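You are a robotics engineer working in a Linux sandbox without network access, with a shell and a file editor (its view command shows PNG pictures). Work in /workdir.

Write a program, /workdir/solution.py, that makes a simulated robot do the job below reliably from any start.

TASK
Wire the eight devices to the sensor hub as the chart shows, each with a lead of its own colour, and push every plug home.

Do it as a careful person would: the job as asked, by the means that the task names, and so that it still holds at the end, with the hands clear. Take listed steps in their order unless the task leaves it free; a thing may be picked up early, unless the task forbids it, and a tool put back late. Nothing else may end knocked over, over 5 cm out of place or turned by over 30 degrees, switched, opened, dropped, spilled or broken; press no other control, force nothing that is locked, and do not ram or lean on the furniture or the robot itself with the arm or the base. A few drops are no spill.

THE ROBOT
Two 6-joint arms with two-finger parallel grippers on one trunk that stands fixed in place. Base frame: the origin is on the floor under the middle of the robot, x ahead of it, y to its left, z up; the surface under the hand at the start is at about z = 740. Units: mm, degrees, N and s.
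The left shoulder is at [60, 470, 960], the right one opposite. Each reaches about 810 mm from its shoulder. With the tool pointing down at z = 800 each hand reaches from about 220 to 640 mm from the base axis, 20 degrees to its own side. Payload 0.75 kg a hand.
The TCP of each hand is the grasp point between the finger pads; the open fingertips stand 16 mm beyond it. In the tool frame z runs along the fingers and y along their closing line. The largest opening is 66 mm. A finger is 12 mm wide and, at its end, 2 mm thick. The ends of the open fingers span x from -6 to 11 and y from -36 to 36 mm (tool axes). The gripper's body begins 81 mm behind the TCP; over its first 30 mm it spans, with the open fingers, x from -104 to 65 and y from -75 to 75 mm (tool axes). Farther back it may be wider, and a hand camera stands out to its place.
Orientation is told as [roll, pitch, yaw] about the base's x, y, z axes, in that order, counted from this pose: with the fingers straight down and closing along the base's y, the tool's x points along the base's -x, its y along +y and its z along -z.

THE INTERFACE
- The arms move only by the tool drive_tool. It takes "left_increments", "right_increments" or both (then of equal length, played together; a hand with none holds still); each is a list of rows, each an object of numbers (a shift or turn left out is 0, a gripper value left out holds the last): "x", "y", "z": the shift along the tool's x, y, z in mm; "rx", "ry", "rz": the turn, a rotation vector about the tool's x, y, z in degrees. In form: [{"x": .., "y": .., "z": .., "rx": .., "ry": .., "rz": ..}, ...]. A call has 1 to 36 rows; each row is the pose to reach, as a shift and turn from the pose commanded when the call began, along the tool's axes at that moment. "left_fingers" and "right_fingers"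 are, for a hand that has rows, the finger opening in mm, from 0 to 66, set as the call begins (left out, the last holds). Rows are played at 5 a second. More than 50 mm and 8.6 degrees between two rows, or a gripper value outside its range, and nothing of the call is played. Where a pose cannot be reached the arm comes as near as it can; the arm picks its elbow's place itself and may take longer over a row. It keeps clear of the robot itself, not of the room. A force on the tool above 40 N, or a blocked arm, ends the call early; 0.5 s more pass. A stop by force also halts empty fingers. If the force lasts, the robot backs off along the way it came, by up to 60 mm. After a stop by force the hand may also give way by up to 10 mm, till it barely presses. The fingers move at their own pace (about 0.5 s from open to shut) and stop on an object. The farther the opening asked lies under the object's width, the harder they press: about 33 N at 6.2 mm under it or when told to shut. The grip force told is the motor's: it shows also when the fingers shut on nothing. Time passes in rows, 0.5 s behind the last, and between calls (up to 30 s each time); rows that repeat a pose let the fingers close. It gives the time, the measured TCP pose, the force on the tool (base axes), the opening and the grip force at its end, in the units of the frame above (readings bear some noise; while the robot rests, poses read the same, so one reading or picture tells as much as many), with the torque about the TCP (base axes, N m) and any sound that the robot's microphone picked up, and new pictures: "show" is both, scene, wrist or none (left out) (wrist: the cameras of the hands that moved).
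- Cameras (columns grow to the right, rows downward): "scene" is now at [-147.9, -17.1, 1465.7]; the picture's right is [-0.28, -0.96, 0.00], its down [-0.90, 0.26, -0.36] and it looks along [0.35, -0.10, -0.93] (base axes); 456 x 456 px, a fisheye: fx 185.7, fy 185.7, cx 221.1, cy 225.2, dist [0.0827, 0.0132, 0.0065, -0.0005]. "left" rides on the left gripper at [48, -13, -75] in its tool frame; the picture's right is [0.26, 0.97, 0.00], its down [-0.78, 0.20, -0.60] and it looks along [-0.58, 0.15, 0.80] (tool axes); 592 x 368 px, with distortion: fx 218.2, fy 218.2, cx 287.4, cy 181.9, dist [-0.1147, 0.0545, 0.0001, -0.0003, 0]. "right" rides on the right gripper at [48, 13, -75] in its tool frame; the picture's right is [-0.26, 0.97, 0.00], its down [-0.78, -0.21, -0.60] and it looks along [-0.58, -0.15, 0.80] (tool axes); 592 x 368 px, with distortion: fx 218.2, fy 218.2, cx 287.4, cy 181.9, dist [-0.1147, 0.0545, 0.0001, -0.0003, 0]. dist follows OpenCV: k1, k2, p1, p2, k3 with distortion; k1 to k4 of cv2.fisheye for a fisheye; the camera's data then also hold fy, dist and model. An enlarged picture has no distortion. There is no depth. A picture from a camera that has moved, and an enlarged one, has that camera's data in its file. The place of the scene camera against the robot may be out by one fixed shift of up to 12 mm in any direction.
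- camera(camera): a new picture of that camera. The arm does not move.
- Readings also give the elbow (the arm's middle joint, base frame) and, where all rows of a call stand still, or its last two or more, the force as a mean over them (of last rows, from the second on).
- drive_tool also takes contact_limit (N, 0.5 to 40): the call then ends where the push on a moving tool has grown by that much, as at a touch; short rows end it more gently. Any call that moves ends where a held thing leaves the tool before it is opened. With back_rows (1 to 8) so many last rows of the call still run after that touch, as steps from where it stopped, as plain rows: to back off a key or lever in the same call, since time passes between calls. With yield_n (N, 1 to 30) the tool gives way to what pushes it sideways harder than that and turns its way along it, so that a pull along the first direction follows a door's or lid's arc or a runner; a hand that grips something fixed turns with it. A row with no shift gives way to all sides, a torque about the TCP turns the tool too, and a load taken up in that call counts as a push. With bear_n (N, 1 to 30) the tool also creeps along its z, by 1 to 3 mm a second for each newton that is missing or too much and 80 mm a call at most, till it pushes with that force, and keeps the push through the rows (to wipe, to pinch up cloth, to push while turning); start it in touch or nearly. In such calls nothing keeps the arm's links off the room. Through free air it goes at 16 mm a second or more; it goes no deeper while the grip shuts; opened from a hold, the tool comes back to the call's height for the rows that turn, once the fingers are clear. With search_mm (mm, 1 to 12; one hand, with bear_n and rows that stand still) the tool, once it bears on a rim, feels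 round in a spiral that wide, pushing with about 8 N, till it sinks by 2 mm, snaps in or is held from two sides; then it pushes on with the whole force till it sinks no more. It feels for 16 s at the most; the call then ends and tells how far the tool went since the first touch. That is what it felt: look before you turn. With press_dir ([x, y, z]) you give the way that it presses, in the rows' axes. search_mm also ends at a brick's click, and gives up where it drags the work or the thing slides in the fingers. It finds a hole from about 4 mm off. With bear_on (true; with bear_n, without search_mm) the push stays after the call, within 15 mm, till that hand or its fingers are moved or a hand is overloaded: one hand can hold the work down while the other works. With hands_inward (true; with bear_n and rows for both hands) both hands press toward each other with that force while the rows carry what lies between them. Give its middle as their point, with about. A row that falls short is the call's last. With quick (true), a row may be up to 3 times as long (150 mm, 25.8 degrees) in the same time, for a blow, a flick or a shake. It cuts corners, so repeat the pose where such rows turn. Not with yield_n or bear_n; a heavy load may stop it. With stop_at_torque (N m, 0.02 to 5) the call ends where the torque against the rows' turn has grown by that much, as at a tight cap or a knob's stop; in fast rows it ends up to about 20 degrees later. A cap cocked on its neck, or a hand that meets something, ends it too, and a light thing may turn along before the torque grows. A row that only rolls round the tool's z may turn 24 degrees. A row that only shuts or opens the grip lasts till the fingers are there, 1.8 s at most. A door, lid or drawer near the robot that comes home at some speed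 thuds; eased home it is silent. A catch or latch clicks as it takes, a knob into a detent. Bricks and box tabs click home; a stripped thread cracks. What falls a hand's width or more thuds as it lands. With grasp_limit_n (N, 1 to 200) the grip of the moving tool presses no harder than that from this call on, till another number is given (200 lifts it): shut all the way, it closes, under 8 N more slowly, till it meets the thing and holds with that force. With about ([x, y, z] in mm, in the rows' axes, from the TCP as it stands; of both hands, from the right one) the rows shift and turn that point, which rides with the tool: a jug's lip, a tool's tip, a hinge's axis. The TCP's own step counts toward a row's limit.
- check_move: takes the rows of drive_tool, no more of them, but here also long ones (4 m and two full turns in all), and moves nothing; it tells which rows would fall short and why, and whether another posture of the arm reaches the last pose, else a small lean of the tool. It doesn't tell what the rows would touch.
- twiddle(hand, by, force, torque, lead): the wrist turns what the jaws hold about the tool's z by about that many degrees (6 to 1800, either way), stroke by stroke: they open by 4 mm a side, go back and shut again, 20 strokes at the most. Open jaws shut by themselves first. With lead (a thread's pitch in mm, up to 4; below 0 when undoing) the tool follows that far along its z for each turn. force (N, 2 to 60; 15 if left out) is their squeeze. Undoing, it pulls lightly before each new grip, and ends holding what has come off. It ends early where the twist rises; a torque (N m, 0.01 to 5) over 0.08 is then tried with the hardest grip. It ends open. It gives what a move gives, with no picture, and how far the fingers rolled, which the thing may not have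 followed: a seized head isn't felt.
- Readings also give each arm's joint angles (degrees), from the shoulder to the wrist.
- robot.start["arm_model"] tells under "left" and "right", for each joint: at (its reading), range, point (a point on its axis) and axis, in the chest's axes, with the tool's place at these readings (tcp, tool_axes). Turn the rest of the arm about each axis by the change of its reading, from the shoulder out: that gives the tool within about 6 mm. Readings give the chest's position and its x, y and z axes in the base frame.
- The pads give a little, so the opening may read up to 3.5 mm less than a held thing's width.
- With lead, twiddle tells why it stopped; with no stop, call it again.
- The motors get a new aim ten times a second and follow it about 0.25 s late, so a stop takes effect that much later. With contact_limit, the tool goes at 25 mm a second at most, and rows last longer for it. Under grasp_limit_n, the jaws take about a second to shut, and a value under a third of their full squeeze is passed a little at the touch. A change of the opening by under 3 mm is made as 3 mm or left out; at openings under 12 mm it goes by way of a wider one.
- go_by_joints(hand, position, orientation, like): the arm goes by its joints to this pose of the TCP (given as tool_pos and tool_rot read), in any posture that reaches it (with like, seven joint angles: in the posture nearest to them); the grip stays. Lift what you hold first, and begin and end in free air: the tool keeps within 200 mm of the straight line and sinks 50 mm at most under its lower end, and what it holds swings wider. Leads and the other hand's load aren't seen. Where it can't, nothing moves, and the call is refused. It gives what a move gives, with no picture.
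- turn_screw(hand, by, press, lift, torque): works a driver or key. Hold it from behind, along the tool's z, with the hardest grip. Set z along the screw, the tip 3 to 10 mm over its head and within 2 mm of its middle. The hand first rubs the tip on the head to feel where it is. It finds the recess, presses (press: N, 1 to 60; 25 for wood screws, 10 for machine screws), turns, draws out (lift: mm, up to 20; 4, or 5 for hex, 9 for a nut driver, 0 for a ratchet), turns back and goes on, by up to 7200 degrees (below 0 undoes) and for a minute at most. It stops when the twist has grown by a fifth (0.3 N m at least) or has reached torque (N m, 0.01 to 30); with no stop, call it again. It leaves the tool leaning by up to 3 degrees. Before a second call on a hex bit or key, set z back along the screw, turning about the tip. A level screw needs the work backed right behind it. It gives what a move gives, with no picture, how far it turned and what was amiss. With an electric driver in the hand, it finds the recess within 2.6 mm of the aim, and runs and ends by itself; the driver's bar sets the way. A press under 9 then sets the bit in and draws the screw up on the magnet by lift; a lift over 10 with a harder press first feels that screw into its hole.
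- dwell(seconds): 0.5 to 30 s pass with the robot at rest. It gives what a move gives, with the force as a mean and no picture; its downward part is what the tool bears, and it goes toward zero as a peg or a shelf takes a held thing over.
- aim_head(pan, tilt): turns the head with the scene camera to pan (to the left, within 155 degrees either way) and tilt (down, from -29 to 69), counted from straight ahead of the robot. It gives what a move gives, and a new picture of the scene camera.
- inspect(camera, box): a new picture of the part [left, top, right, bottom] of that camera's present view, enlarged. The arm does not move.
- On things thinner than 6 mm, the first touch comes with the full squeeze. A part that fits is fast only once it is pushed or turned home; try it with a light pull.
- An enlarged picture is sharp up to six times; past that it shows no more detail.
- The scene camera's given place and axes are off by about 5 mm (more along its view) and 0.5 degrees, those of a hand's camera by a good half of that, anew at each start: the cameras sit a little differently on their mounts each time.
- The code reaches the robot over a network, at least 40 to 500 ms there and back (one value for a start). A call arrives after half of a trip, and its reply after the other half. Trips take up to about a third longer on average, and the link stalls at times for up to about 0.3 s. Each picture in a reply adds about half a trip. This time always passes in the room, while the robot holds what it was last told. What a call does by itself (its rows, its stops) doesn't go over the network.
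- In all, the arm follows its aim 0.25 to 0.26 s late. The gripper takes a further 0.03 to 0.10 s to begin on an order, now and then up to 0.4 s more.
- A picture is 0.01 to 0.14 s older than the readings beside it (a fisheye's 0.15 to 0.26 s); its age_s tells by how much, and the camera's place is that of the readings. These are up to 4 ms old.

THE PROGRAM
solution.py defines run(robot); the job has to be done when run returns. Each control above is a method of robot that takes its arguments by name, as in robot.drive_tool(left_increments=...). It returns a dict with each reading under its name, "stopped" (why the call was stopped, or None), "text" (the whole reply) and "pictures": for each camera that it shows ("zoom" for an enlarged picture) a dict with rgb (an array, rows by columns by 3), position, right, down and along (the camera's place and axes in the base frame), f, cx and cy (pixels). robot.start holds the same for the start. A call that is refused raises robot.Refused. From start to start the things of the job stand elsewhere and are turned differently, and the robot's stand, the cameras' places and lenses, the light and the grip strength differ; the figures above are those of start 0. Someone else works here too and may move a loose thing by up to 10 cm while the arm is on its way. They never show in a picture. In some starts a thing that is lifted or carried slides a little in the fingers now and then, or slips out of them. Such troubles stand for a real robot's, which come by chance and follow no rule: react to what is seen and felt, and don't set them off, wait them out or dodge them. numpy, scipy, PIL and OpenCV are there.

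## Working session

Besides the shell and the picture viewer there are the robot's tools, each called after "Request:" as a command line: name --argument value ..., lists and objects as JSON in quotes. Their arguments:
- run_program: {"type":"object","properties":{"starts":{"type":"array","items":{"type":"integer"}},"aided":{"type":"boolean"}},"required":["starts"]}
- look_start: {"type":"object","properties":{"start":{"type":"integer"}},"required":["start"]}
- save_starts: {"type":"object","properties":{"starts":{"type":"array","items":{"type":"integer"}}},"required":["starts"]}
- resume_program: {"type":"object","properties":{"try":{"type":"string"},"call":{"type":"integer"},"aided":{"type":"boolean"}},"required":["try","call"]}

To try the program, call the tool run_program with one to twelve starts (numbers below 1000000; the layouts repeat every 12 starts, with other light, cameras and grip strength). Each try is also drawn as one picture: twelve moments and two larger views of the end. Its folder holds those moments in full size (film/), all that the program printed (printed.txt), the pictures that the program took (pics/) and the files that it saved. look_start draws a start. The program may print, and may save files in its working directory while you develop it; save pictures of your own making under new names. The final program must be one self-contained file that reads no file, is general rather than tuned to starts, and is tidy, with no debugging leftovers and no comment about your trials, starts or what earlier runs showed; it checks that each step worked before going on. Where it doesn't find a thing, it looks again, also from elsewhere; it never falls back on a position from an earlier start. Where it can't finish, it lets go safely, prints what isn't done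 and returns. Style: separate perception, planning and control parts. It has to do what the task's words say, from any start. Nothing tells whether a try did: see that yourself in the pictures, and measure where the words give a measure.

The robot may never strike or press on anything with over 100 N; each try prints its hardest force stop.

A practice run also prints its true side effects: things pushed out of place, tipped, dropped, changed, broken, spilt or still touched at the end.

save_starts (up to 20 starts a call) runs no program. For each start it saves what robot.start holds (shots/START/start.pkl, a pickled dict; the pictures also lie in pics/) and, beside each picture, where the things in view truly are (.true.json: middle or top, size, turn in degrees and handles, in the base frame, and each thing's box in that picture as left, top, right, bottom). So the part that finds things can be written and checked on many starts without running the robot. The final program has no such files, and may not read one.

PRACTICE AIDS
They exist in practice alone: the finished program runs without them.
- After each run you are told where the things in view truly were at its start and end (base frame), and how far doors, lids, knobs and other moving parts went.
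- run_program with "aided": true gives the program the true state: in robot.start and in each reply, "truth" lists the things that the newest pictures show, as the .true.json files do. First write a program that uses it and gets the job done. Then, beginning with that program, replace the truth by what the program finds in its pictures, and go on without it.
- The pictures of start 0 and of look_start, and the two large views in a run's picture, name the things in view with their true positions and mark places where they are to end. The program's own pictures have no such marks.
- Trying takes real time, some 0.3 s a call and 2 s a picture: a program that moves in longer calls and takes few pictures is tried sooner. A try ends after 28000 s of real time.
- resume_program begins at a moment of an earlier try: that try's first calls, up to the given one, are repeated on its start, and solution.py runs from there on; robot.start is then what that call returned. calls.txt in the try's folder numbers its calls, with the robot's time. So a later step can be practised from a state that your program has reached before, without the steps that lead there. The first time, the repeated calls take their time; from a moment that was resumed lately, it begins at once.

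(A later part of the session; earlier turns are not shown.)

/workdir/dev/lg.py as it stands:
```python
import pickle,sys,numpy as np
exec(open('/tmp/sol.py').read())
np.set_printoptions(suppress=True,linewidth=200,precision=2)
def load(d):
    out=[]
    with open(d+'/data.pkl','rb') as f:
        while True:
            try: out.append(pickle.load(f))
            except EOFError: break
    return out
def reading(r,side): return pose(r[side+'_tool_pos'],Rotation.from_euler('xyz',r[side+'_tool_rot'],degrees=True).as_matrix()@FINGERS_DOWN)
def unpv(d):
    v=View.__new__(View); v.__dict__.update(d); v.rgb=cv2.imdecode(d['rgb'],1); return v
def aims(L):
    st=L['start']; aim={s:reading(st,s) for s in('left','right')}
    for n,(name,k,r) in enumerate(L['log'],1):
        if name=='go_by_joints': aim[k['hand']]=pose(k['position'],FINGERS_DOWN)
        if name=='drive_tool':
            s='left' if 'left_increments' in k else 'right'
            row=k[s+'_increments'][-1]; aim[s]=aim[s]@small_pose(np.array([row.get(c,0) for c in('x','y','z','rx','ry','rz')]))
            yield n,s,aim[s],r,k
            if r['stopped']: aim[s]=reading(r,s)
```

```bash
cd /workdir && cat dev/b4.py; python - <<'E'
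exec(open('dev/lg.py').read())
E=[e for e in load('runs/024_start43') if e['tag']=='table']
t=E[5]['truth']; print(len(t)); 
for x in t: print(len(x), [ (a.get('name'),a.get('middle')) for a in x][:40])
print(t[0][3])
E
```

```text
exec(open('dev/lg.py').read())
import sys
def topview(views,step=1.25):
    g=Grid.level(-135,0,165,480,step,PLUG_RADIUS); f=Grid(g.point(-.25,-.25),g.down/2,g.right/2,2*np.array(g.shape))
    im=cv2.resize(mosaic(views,f)[0],g.shape[::-1],interpolation=cv2.INTER_AREA)
    return g,np.clip(255*(im/min(255,np.percentile(im,99.7)))**0.8,0,255).astype(np.uint8)[...,::-1].copy()
if __name__=='__main__':
    E=[e for e in load(sys.argv[1]) if e['tag']=='table']
    ims=[]
    for k in map(int,sys.argv[2].split(',')):
        if k>=len(E): continue
        g,im=topview([unpv(v) for v in E[k]['views']]); cv2.putText(im,'%d call %d'%(k,E[k]['n']),(5,255),0,.5,(0,255,0)); ims.append(im)
    if len(ims)%2: ims.append(ims[0]*0)
    cv2.imwrite('/tmp/m.png',np.vstack([np.hstack(ims[i:i+2]) for i in range(0,len(ims),2)])); print(len(E))
3
16 [('yellow lead', None), ('yellow plug', None), ('yellow plug', None), ('grey lead', None), ('grey plug', None), ('grey plug', None), ('yellow lead', None), ('yellow plug', None), ('yellow plug', None), ('grey lead', None), ('grey plug', None), ('grey plug', None), ('grey lead', None), ('grey plug', None), ('yellow lead', None), ('yellow plug', None)]
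16 [('yellow lead', None), ('yellow plug', None), ('yellow plug', None), ('grey lead', None), ('grey plug', None), ('grey plug', None), ('yellow lead', None), ('yellow plug', None), ('yellow plug', None), ('grey lead', None), ('grey plug', None), ('grey plug', None), ('grey lead', None), ('grey plug', None), ('yellow lead', None), ('yellow plug', None)]
16 [('yellow lead', None), ('yellow plug', None), ('yellow plug', None), ('grey lead', None), ('grey plug', None), ('grey plug', None), ('yellow lead', None), ('yellow plug', None), ('yellow plug', None), ('grey lead', None), ('grey plug', None), ('grey plug', None), ('grey lead', None), ('grey plug', None), ('grey plug', None), ('yellow lead', None)]
{'name': 'grey lead', 'centre': [316.0, 303.0, 743.0], 'corners': [[421.0, 336.0, 747.0], [240.0, 337.0, 742.0], [230.0, 297.0, 742.0], [405.0, 235.0, 747.0]], 'top_z': 747.0}
```

```bash
cd /workdir && python dev/b4.py runs/024_start43 0,2,3,4,8,9,13,21,30,36,37,38,40,44,48,53
```

```text
56
```

View /tmp/m.png

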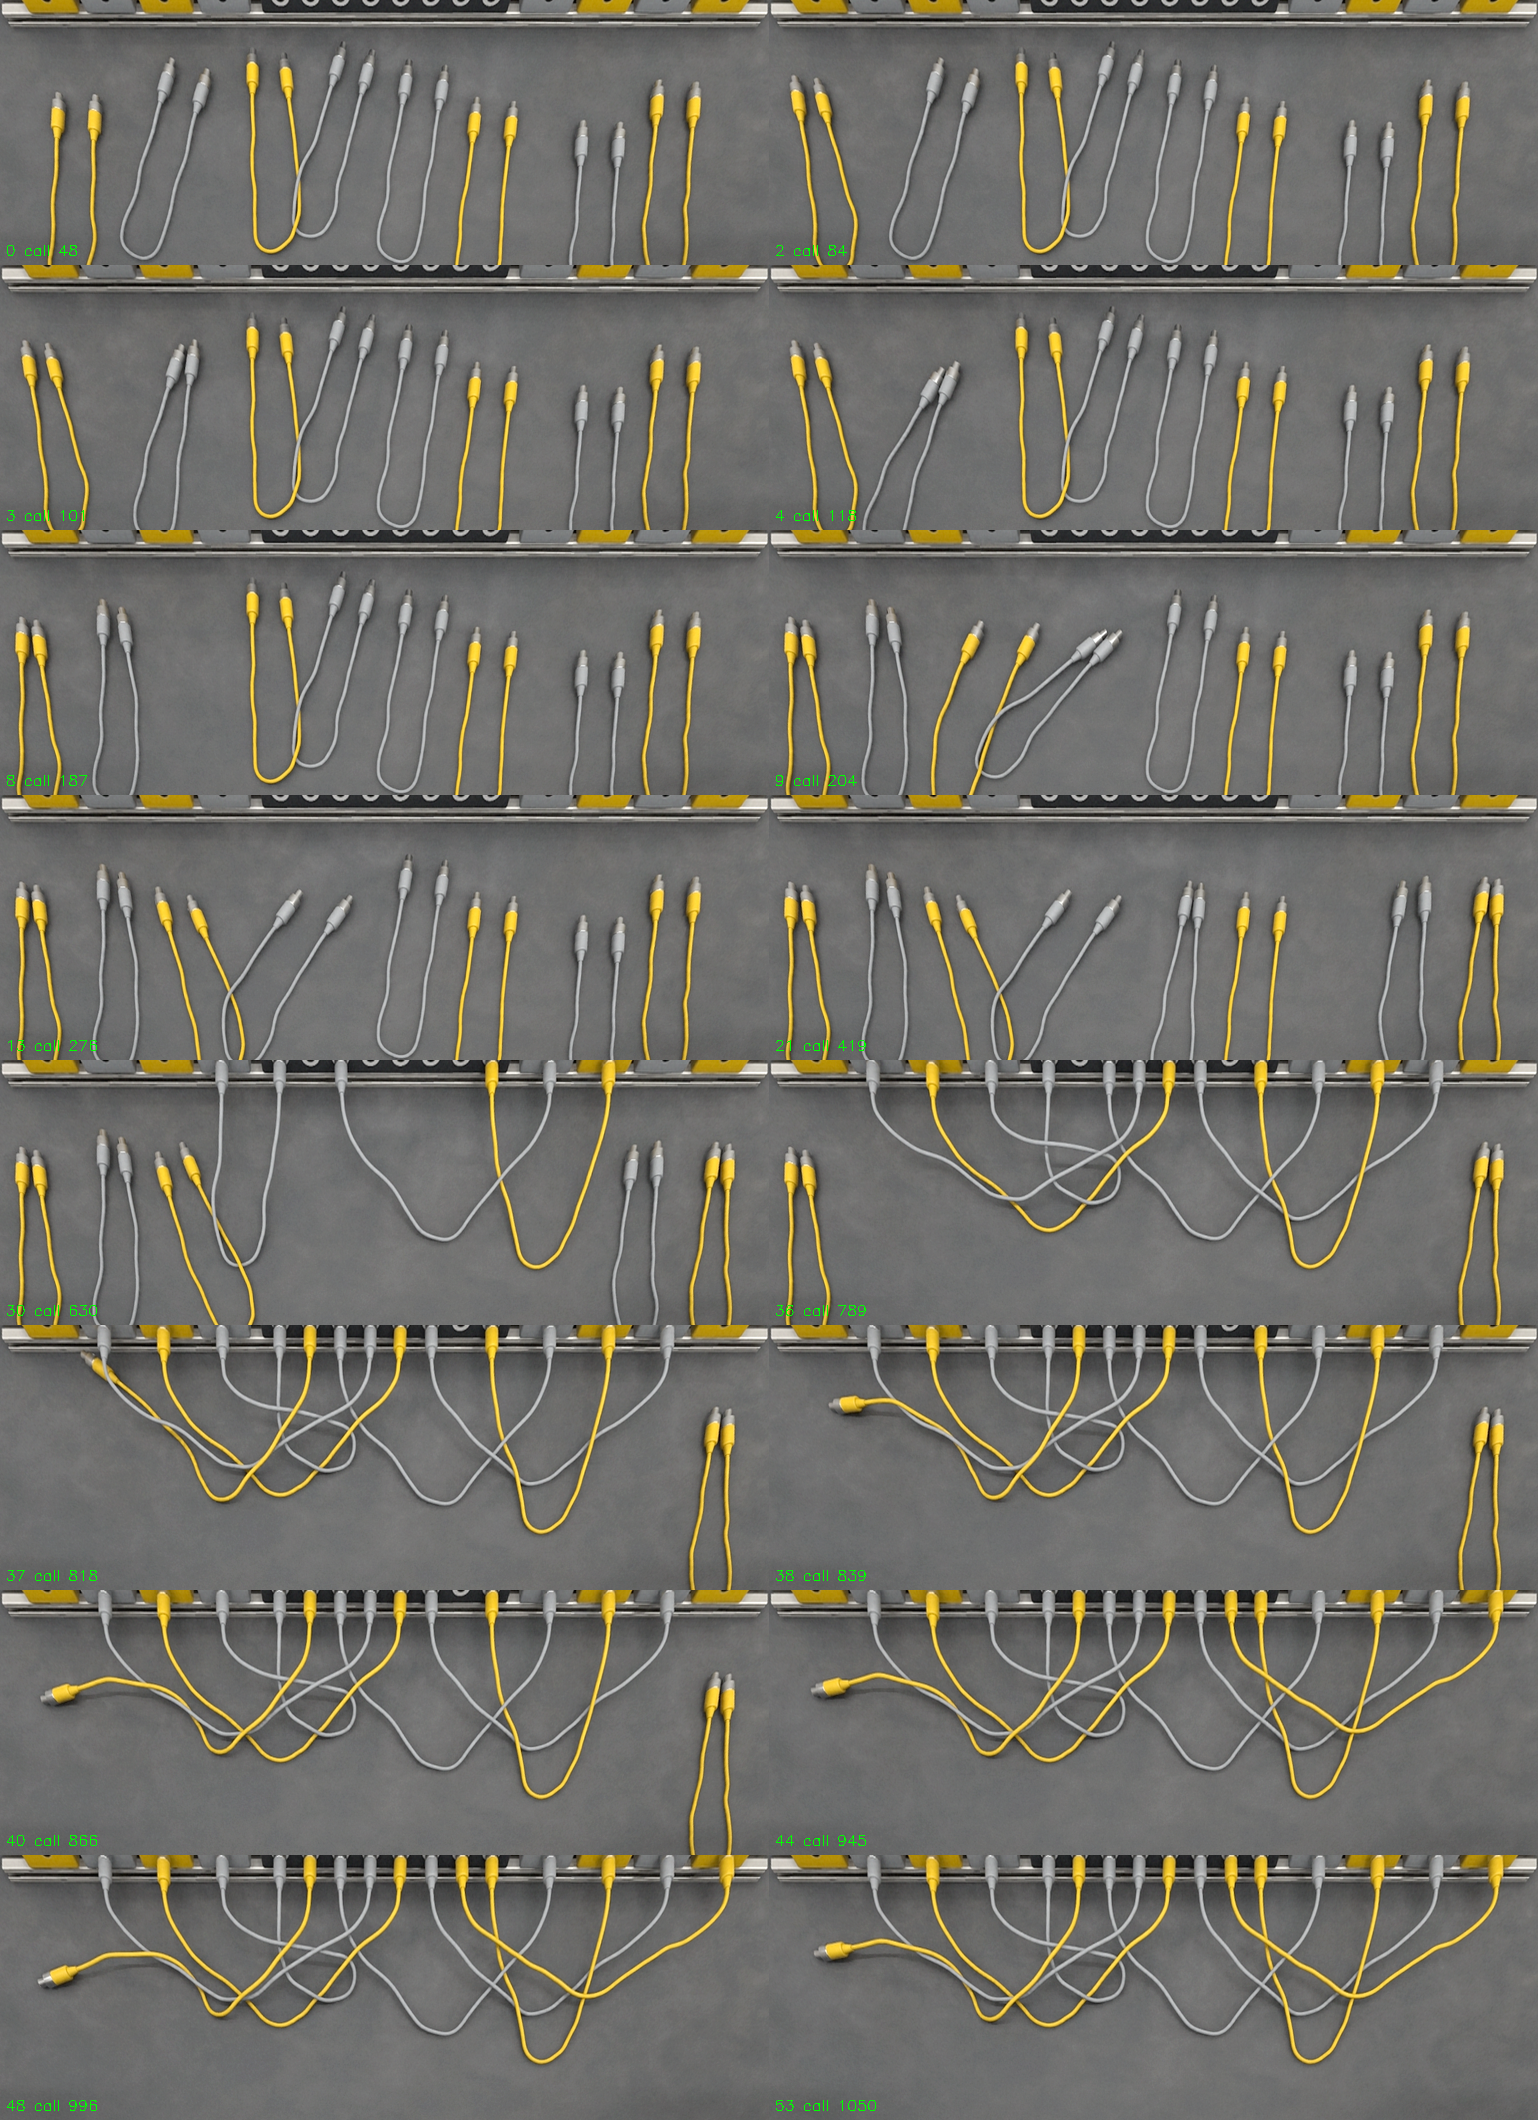

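```bash
cd /workdir && python dev/b4.py runs/024_start53 0,19,20,21,24,25,26,30,31,32,33,34,36,46 && cp /tmp/m.png /tmp/m53.png;  python dev/b4.py runs/024_start51 0,10,11,12,13,14,15,16,17,18,20,24,26,30,34,38
```

```text
52
49
```

View /tmp/m53.png

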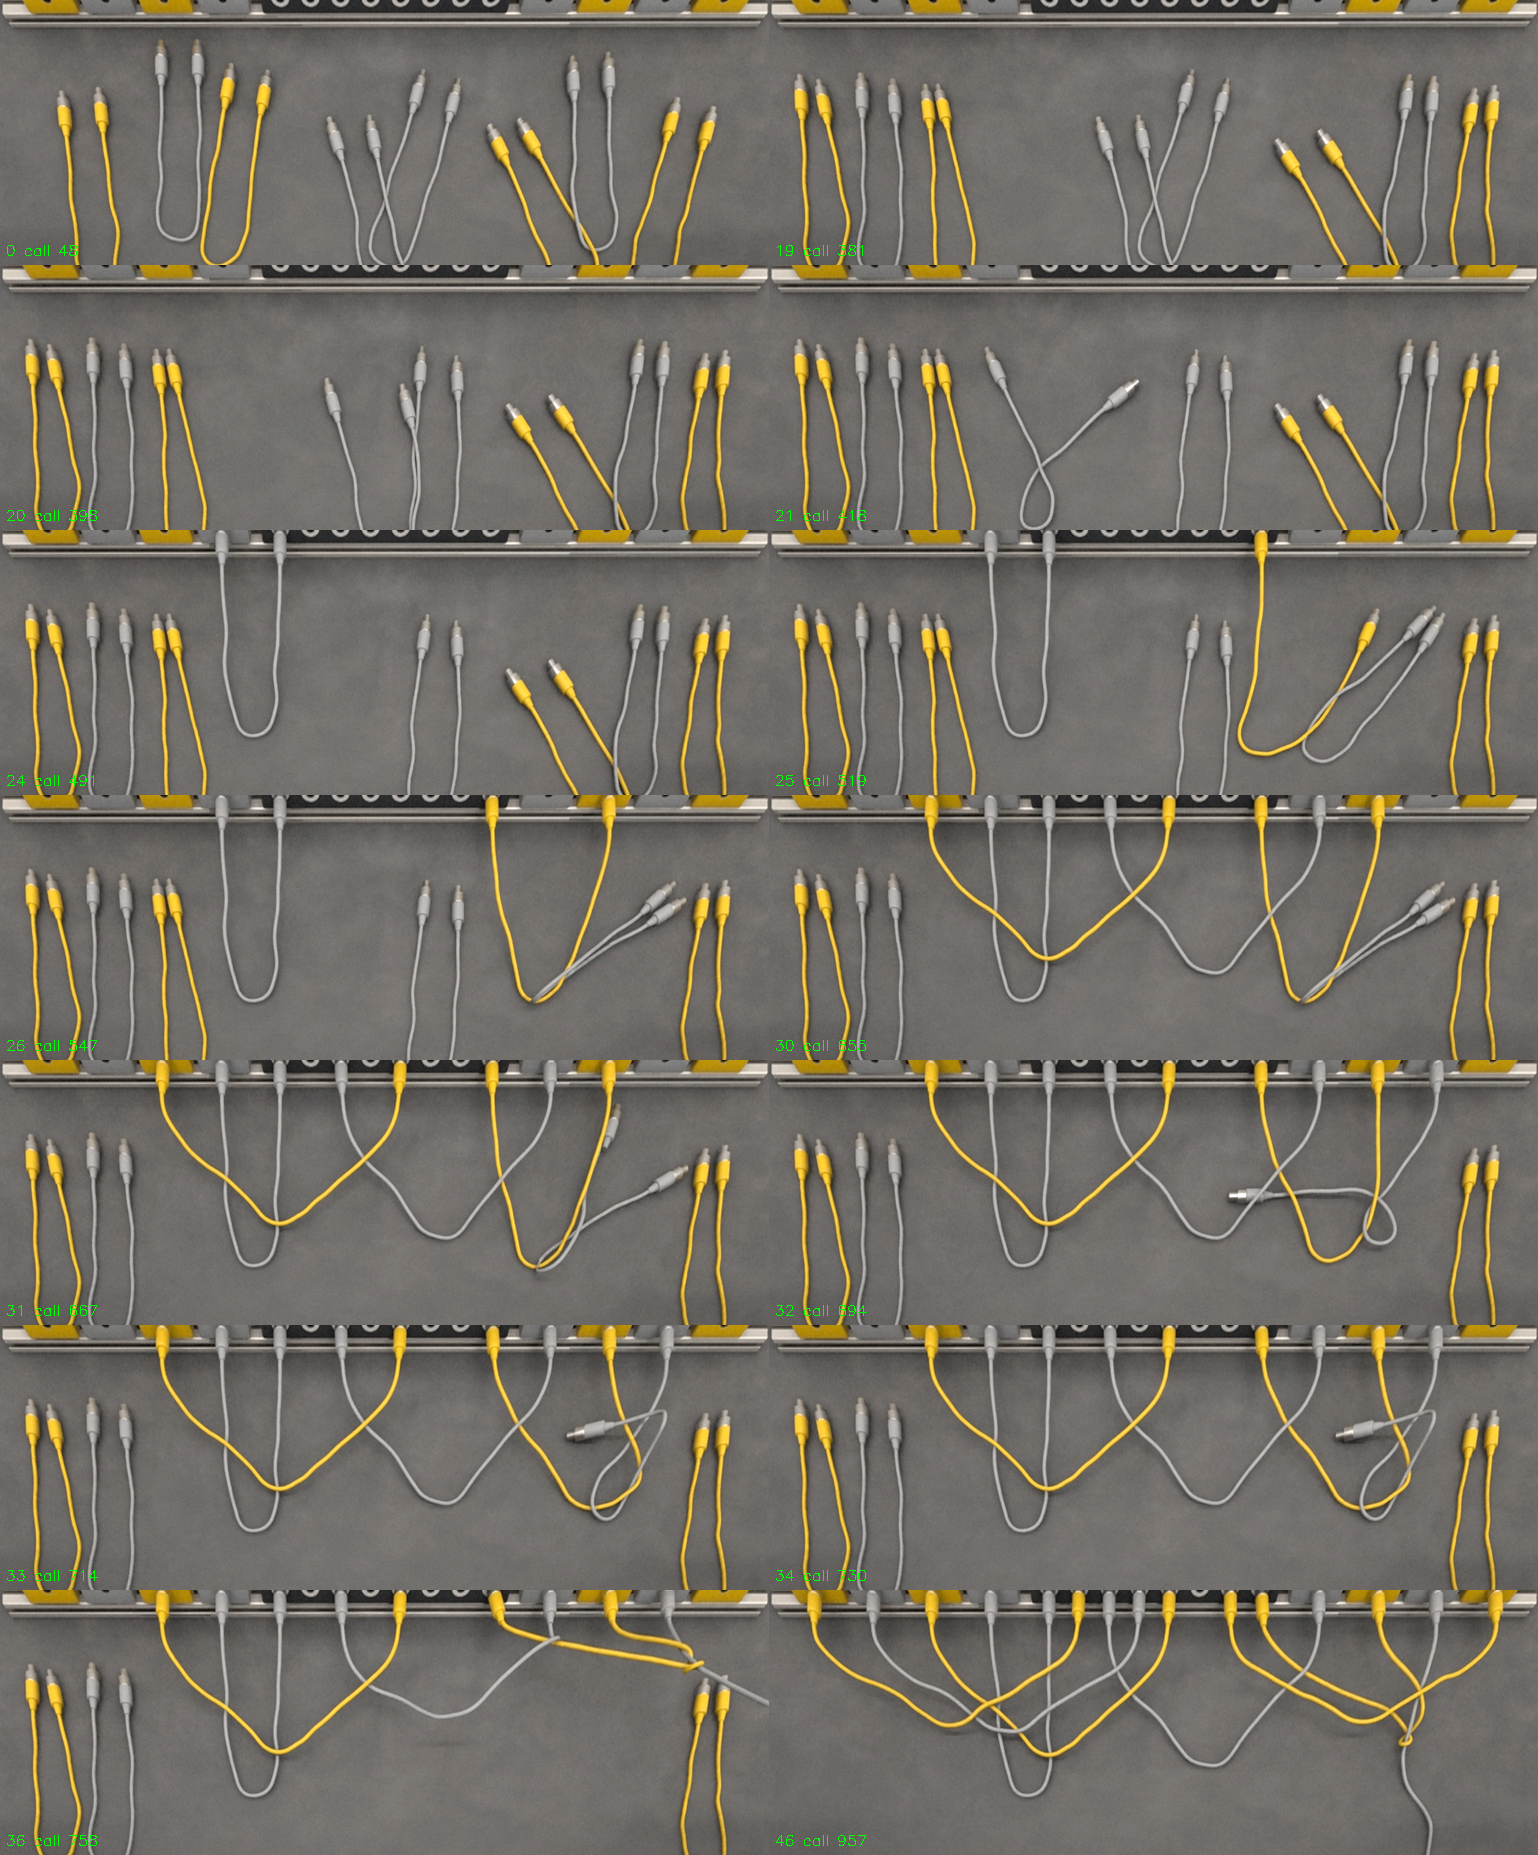

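View /tmp/m.png

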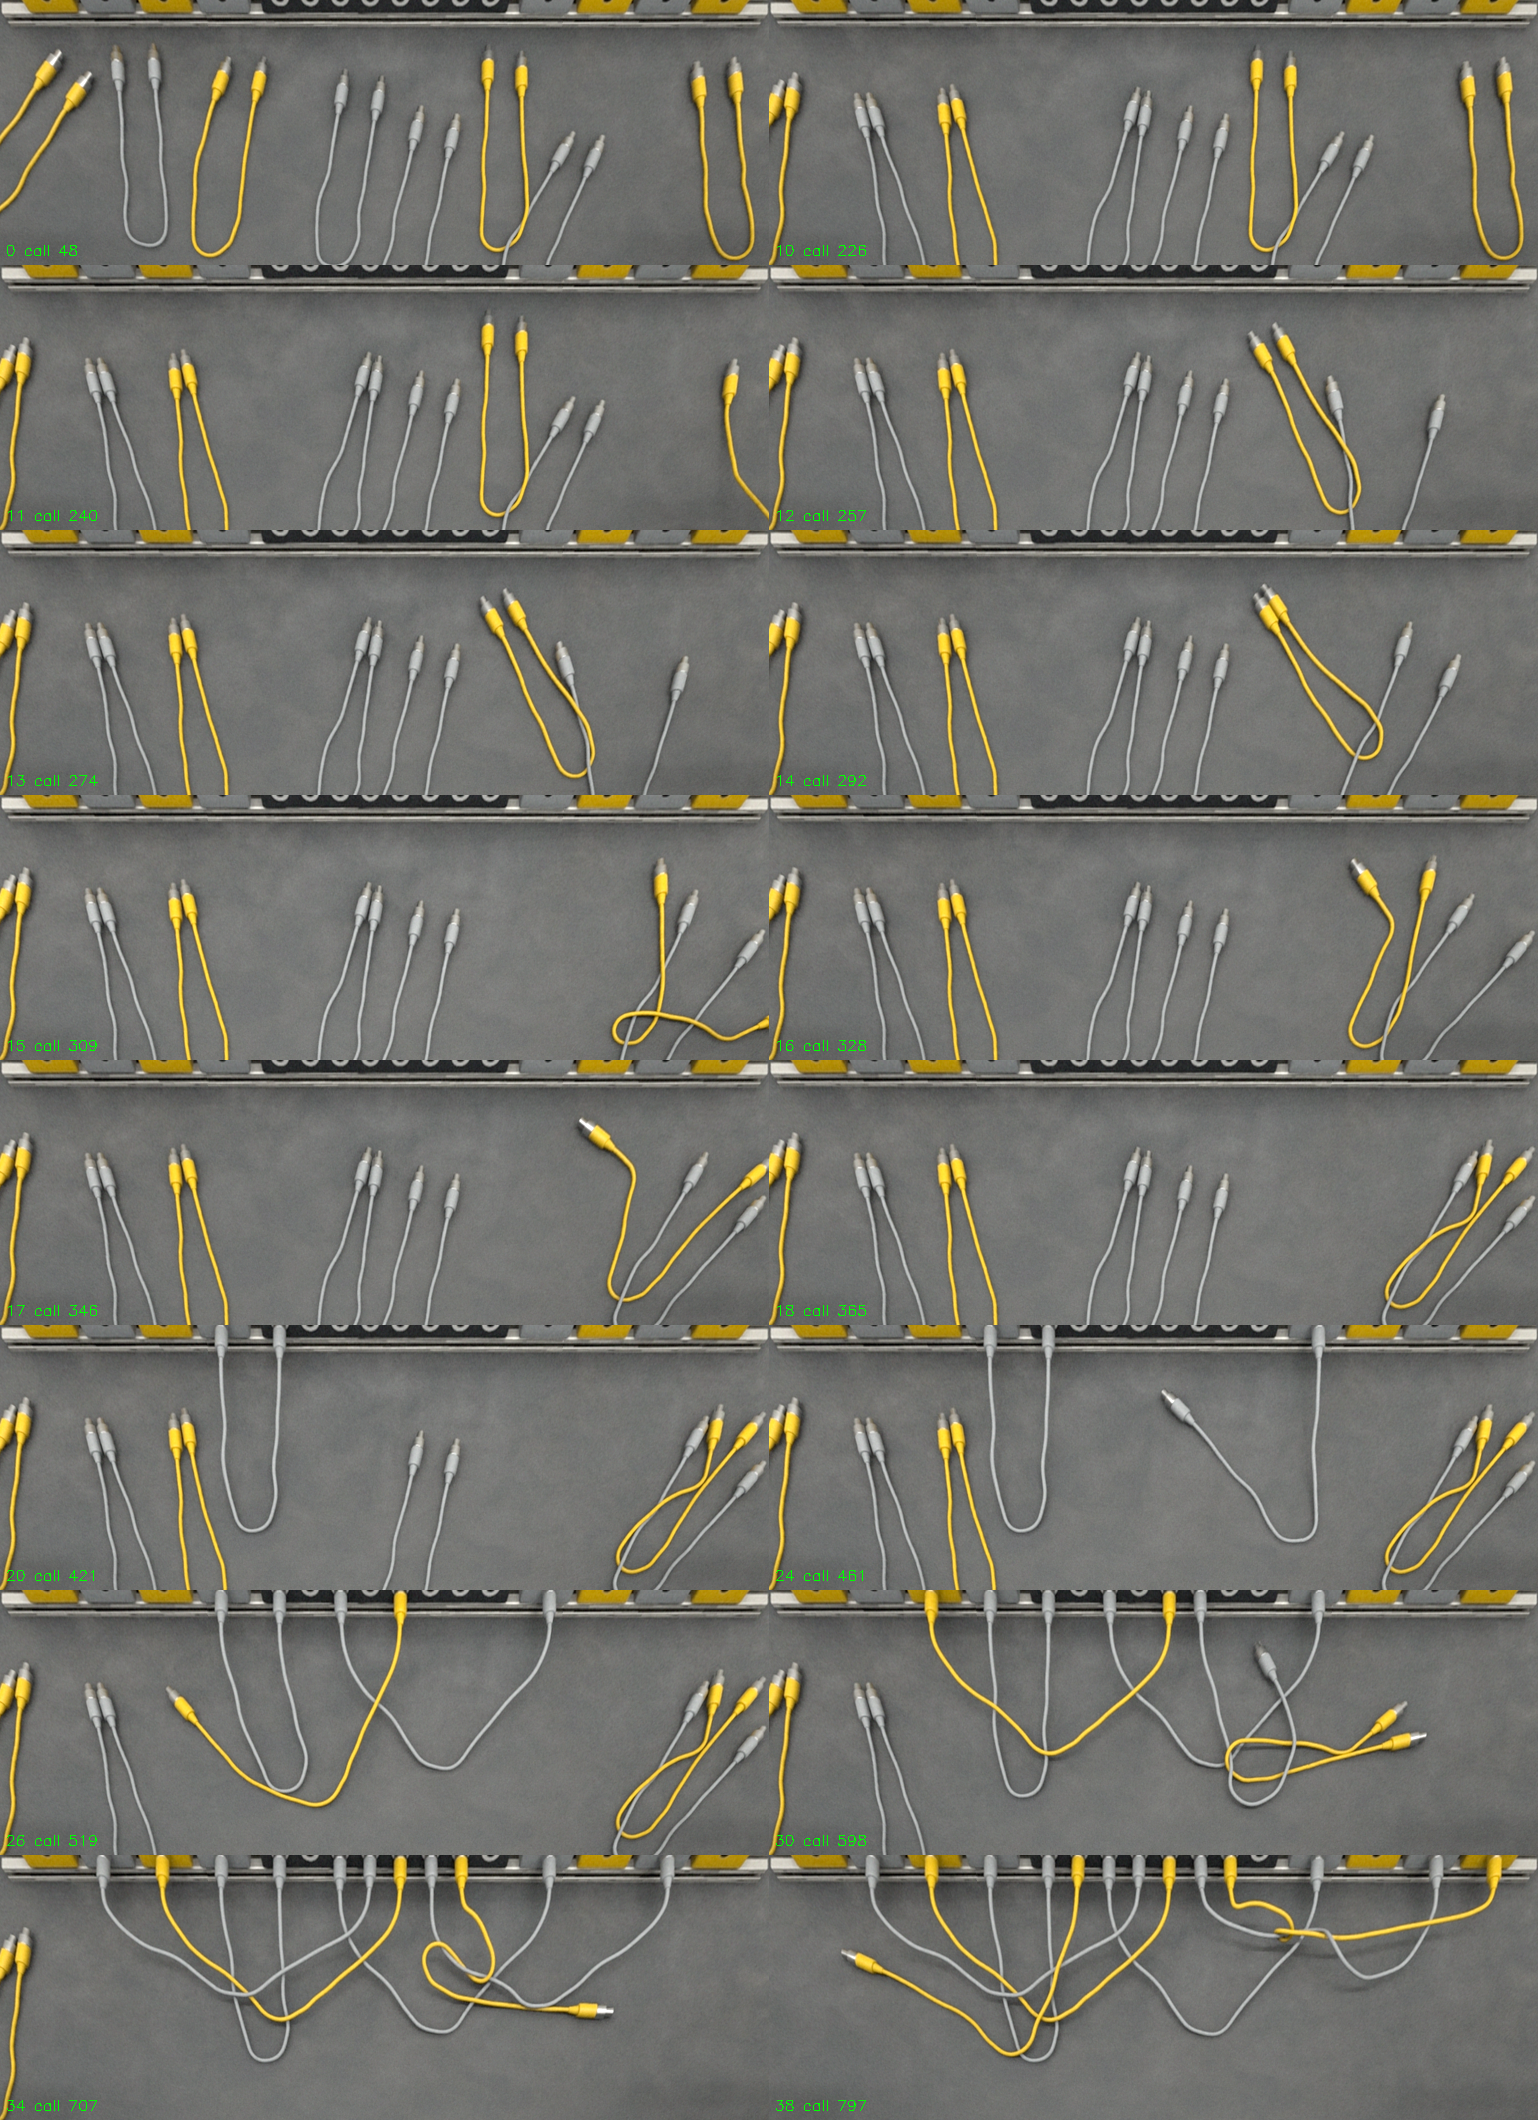

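```bash
cd /workdir && awk '$1>=226 && $1<=240' runs/024_start51/out.txt | cut -c1-190; echo; awk '$1>=739 && $1<=758' runs/024_start53/out.txt | cut -c1-190; echo; awk '$1>=136 && $1<=150' runs/024_start43/out.txt | cut -c1-190; grep -h width runs/024_start4[345]/out.txt | awk '$4<11{printf "%s/%s ",$4,$5}'
```

```text
226 344s leads 1:(-90,452,7 h-8 s0.84) (-96,474,7 h-17 s0.77) | 2:(-112,348,7 h18 s0.72) (-112,368,7 h18 s0.66) | 3:(-105,244,7 h11 s0.83) (-111,263,7 h9 s0.81) | 4:(-110,10,7 h-11 s0.78) (-
226 344s STEP drag 8 right (-70,-442,7 h1 s0.81) -> (-106,-467,7 h-7 s1.00) spot -175 draw 0 lean 0 roll 0/0 hazard 0.0 cost 0.0
227 351s     move [-246.17 -459.56   74.  ] miss [ 2.92 -0.47  2.43] F [1.  2.1 4.3] trim [-0.04 -0.28 -0.17] j4 32
228 353s     move [-246.17 -459.56   36.  ] miss [-0.59  0.28  0.13] F [1.  0.6 3.8] trim [-0.   -0.34 -0.1 ] j4 23
229 354s     move [-246.17 -459.56   28.  ] miss [ 0.37 -0.13  0.19] F [ 1.8 -1.3  4.6] trim [-0.   -0.34 -0.1 ] j4 21
230 355s     move [-246.17 -459.56   24.  ] miss [ 0.6  -0.2   0.07] F [ 1.2 -1.3  4.3] trim [-0.   -0.34 -0.1 ] j4 20
231 356s     move [-246.17 -459.56   20.  ] miss [ 0.53 -0.23 -0.42] F [ 1.4 -1.1  4.2] trim [-0.   -0.34 -0.1 ] j4 19
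232 357s     move [-246.17 -459.56   16.  ] miss [ 0.57 -0.05 -1.14] F [0.8 0.9 4.6] trim [-0.   -0.34 -0.1 ] j4 19
233 358s     move [-246.17 -459.56   14.  ] miss [ 0.45 -0.12 -2.13] F [-1.2 -2.2 14.5] trim [-0.   -0.34 -0.1 ] j4 18
234 359s    ! [] stopped in row 1 (right hand): the force on the tool passed its limit at 40 N (the readings are from after the stop); the commanded pose is now the measured one
234 359s TROUBLE the right arm was stopped (stopped in row 1 (right hand): the force on the tool passed its limit at 40 N (the readings are from after the stop); the commanded pose is now th
235 360s    ! [] stopped in row 1 (right hand): the held thing left the tool; the commanded pose is now the measured one
235 360s TROUBLE the right arm was stopped (stopped in row 1 (right hand): the held thing left the tool; the commanded pose is now the measured one)
240 362s leads 1:(-90,452,7 h-8 s0.84) (-96,474,7 h-17 s0.77) | 2:(-112,348,7 h18 s0.72) (-112,368,7 h18 s0.66) | 3:(-105,244,7 h11 s0.83) (-111,263,7 h9 s0.81) | 4:(-110,10,7 h-11 s0.78) (-
240 362s STEP drag 7 right (-164,-262,7 h-21 s0.80) -> (-153,-369,7 h1 s1.00) spot -135 draw 0 lean 0 roll 0/0 hazard 0.0 cost 2.5

739 1232s leads 1:(-96,413,7 h11 s0.88) (-93,440,7 h1 s0.82) | 2:(-88,365,7 h0 s0.83) (-94,323,7 h0 s0.75) | 7:[-335] (-99,-256,7 h101 s0.71) | 8:(-105,-426,7 h-9 s0.83) (-111,-397,7 h-10 s0
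739 1232s STEP lay 7 right (-99,-256,7 h101 s0.71) -> (-240,-320,7 h-50 s1.00) spot 11 draw 0 lean 0 roll 0/0 hazard 0.0 cost 11.1
740 1242s     move [-100.76 -246.66   74.  ] miss [-0.08  0.41  1.69] F [2.1 0.2 4.1] trim [ 0.19 -0.69  0.22] j4 53
741 1242s   fit [-4.96  1.77 -0.79] [-3.29 -0.75 -1.65] z 6.7 score 0.40
741 1242s   fit [-8.4   4.94  0.4 ] [ 3.34  0.53 -0.26] z 7.8 score 0.42
741 1242s   fit [-5.97  5.69 -1.5 ] [ -2.13  -1.45 -10.54] z 6.0 score 0.46
742 1245s     move [-100.76 -246.66   36.  ] miss [ 0.42 -0.25  0.42] F [ 1.3 -0.1  3.7] trim [ 0.15 -0.72  0.21] j4 48
743 1246s     move [-100.76 -246.66   28.  ] miss [ 0.62 -0.28  1.02] F [-0.2  0.4  4.3] trim [ 0.15 -0.72  0.21] j4 47
744 1247s     move [-100.76 -246.66   24.  ] miss [1.02 0.55 0.72] F [0.8 0.4 4.1] trim [ 0.15 -0.72  0.21] j4 46
745 1248s     move [-100.76 -246.66   20.  ] miss [-0.4   0.32  1.01] F [1.7 2.4 3.6] trim [ 0.15 -0.72  0.21] j4 45
746 1250s     move [-100.76 -246.66   16.  ] miss [ 0.    0.35 -0.09] F [1.7 0.8 2.4] trim [ 0.15 -0.72  0.21] j4 45
747 1251s     move [-100.76 -246.66   14.  ] miss [-0.1   0.67 -0.39] F [1.5 1.6 4.3] trim [ 0.15 -0.72  0.21] j4 45
748 1252s     move [-100.76 -246.66   12.  ] miss [-0.21  0.67 -2.39] F [1.6 1.7 7. ] trim [ 0.15 -0.72  0.21] j4 45
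749 1254s   width 13.0 30.1
750 1256s     move [-100.76 -246.66   92.05] miss [0.81 1.47 0.01] F [-1.7 -0.4 -6.7] trim [ 0.15 -0.72  0.21] j4 55
751 1262s     move [-233.89 -327.28   34.  ] miss [-0.91  0.74 -0.74] F [2.5 0.1 3.4] trim [ 0.31 -0.62  0.21] j4 29
754 1267s     move [-233.07 -327.94  104.82] miss [0.52 1.09 1.79] F [-0.8 -1.3 -7. ] trim [ 0.31 -0.62  0.21] j4 44
758 1269s leads 1:(-96,413,7 h11 s0.87) (-93,440,7 h1 s0.82) | 2:(-88,365,7 h0 s0.83) (-94,323,7 h0 s0.75) | 7:[-335] (-240,-320,7 h-50 s0.00) ? | 8:(-105,-426,7 h-9 s0.78) (-111,-397,7 h-10
758 1269s OUT [(-335.0, np.float64(9.7))]
758 1269s STEP push 7 right [-335] -> -335.0 spot 0 draw 0 lean 25 roll 0/0 hazard 0.0 cost 0.0

136 224s leads 1:(-94,416,7 h19 s0.80) (-92,446,7 h10 s0.86) | 2:(-114,256,7 h-21 s0.85) (-96,366,7 h0 s0.81) | 3:(-62,166,7 h0 s0.89) (-68,124,7 h10 s0.85) | 4:(-50,58,7 h-20 s0.77) (-58,23
136 224s STEP drag 1 left (-92,446,7 h10 s0.86) -> (-112,485,7 h12 s1.00) spot -175 draw 0 lean 0 roll 0/0 hazard 0.0 cost 0.0
137 232s     move [-266.57  422.72   74.  ] miss [-4.36  1.11 -2.55] F [1.7 0.2 4.6] trim [ 0.03 -0.19 -0.26] j4 35
138 234s     move [-266.57  422.72   36.  ] miss [-1.89  1.21 -0.5 ] F [ 1.9 -2.3  3.4] trim [-0.05 -0.21 -0.07] j4 25
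139 235s     move [-266.57  422.72   28.  ] miss [-0.74  0.45 -0.18] F [ 1.3 -2.1  4.2] trim [-0.05 -0.21 -0.07] j4 23
140 236s     move [-266.57  422.72   24.  ] miss [-0.35  0.33 -0.48] F [ 2.2 -1.5  4.8] trim [-0.05 -0.21 -0.07] j4 22
141 237s     move [-266.57  422.72   20.  ] miss [-0.47  0.1  -0.37] F [ 2.1 -1.7  4.6] trim [-0.05 -0.21 -0.07] j4 21
142 238s     move [-266.57  422.72   16.  ] miss [-0.28 -0.15 -0.07] F [ 1.9 -0.8  3.4] trim [-0.05 -0.21 -0.07] j4 19
143 240s     move [-266.57  422.72   14.  ] miss [-0.29 -0.27 -1.37] F [ 0.   0.8 13.7] trim [-0.05 -0.21 -0.07] j4 19
144 241s    ! [] stopped in row 1 (left hand): the force on the tool passed its limit at 40 N (the readings are from after the stop); the commanded pose is now the measured one
144 241s TROUBLE the left arm was stopped (stopped in row 1 (left hand): the force on the tool passed its limit at 40 N (the readings are from after the stop); the commanded pose is now the 
147 246s     move [-265.64  423.42   86.35] miss [-1.7   1.45 -1.35] F [-1.7  0.1 -6.8] trim [-0.05 -0.21 -0.07] j4 37
3.8/5.5 3.8/6.1 3.8/6.4 3.8/6.3 3.8/6.2 3.8/4.3 3.8/6.0 3.5/5.6 3.8/6.4 3.8/5.7 8.3/5.8 3.8/6.0 4.2/6.4 3.9/6.9 3.8/6.9 3.8/6.4 3.8/7.2 3.8/6.5 7.6/7.3 3.8/6.4 3.8/6.9 3.8/6.6 3.9/7.0 3.8/7.0 3.9/6.5 3.9/5.7 3.9/7.2 3.6/6.0 3.9/6.7 3.9/6.4 3.6/6.0 3.9/6.5 3.9/6.6 3.6/6.2 3.9/6.6 3.9/6.8 9.0/6.7 
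```

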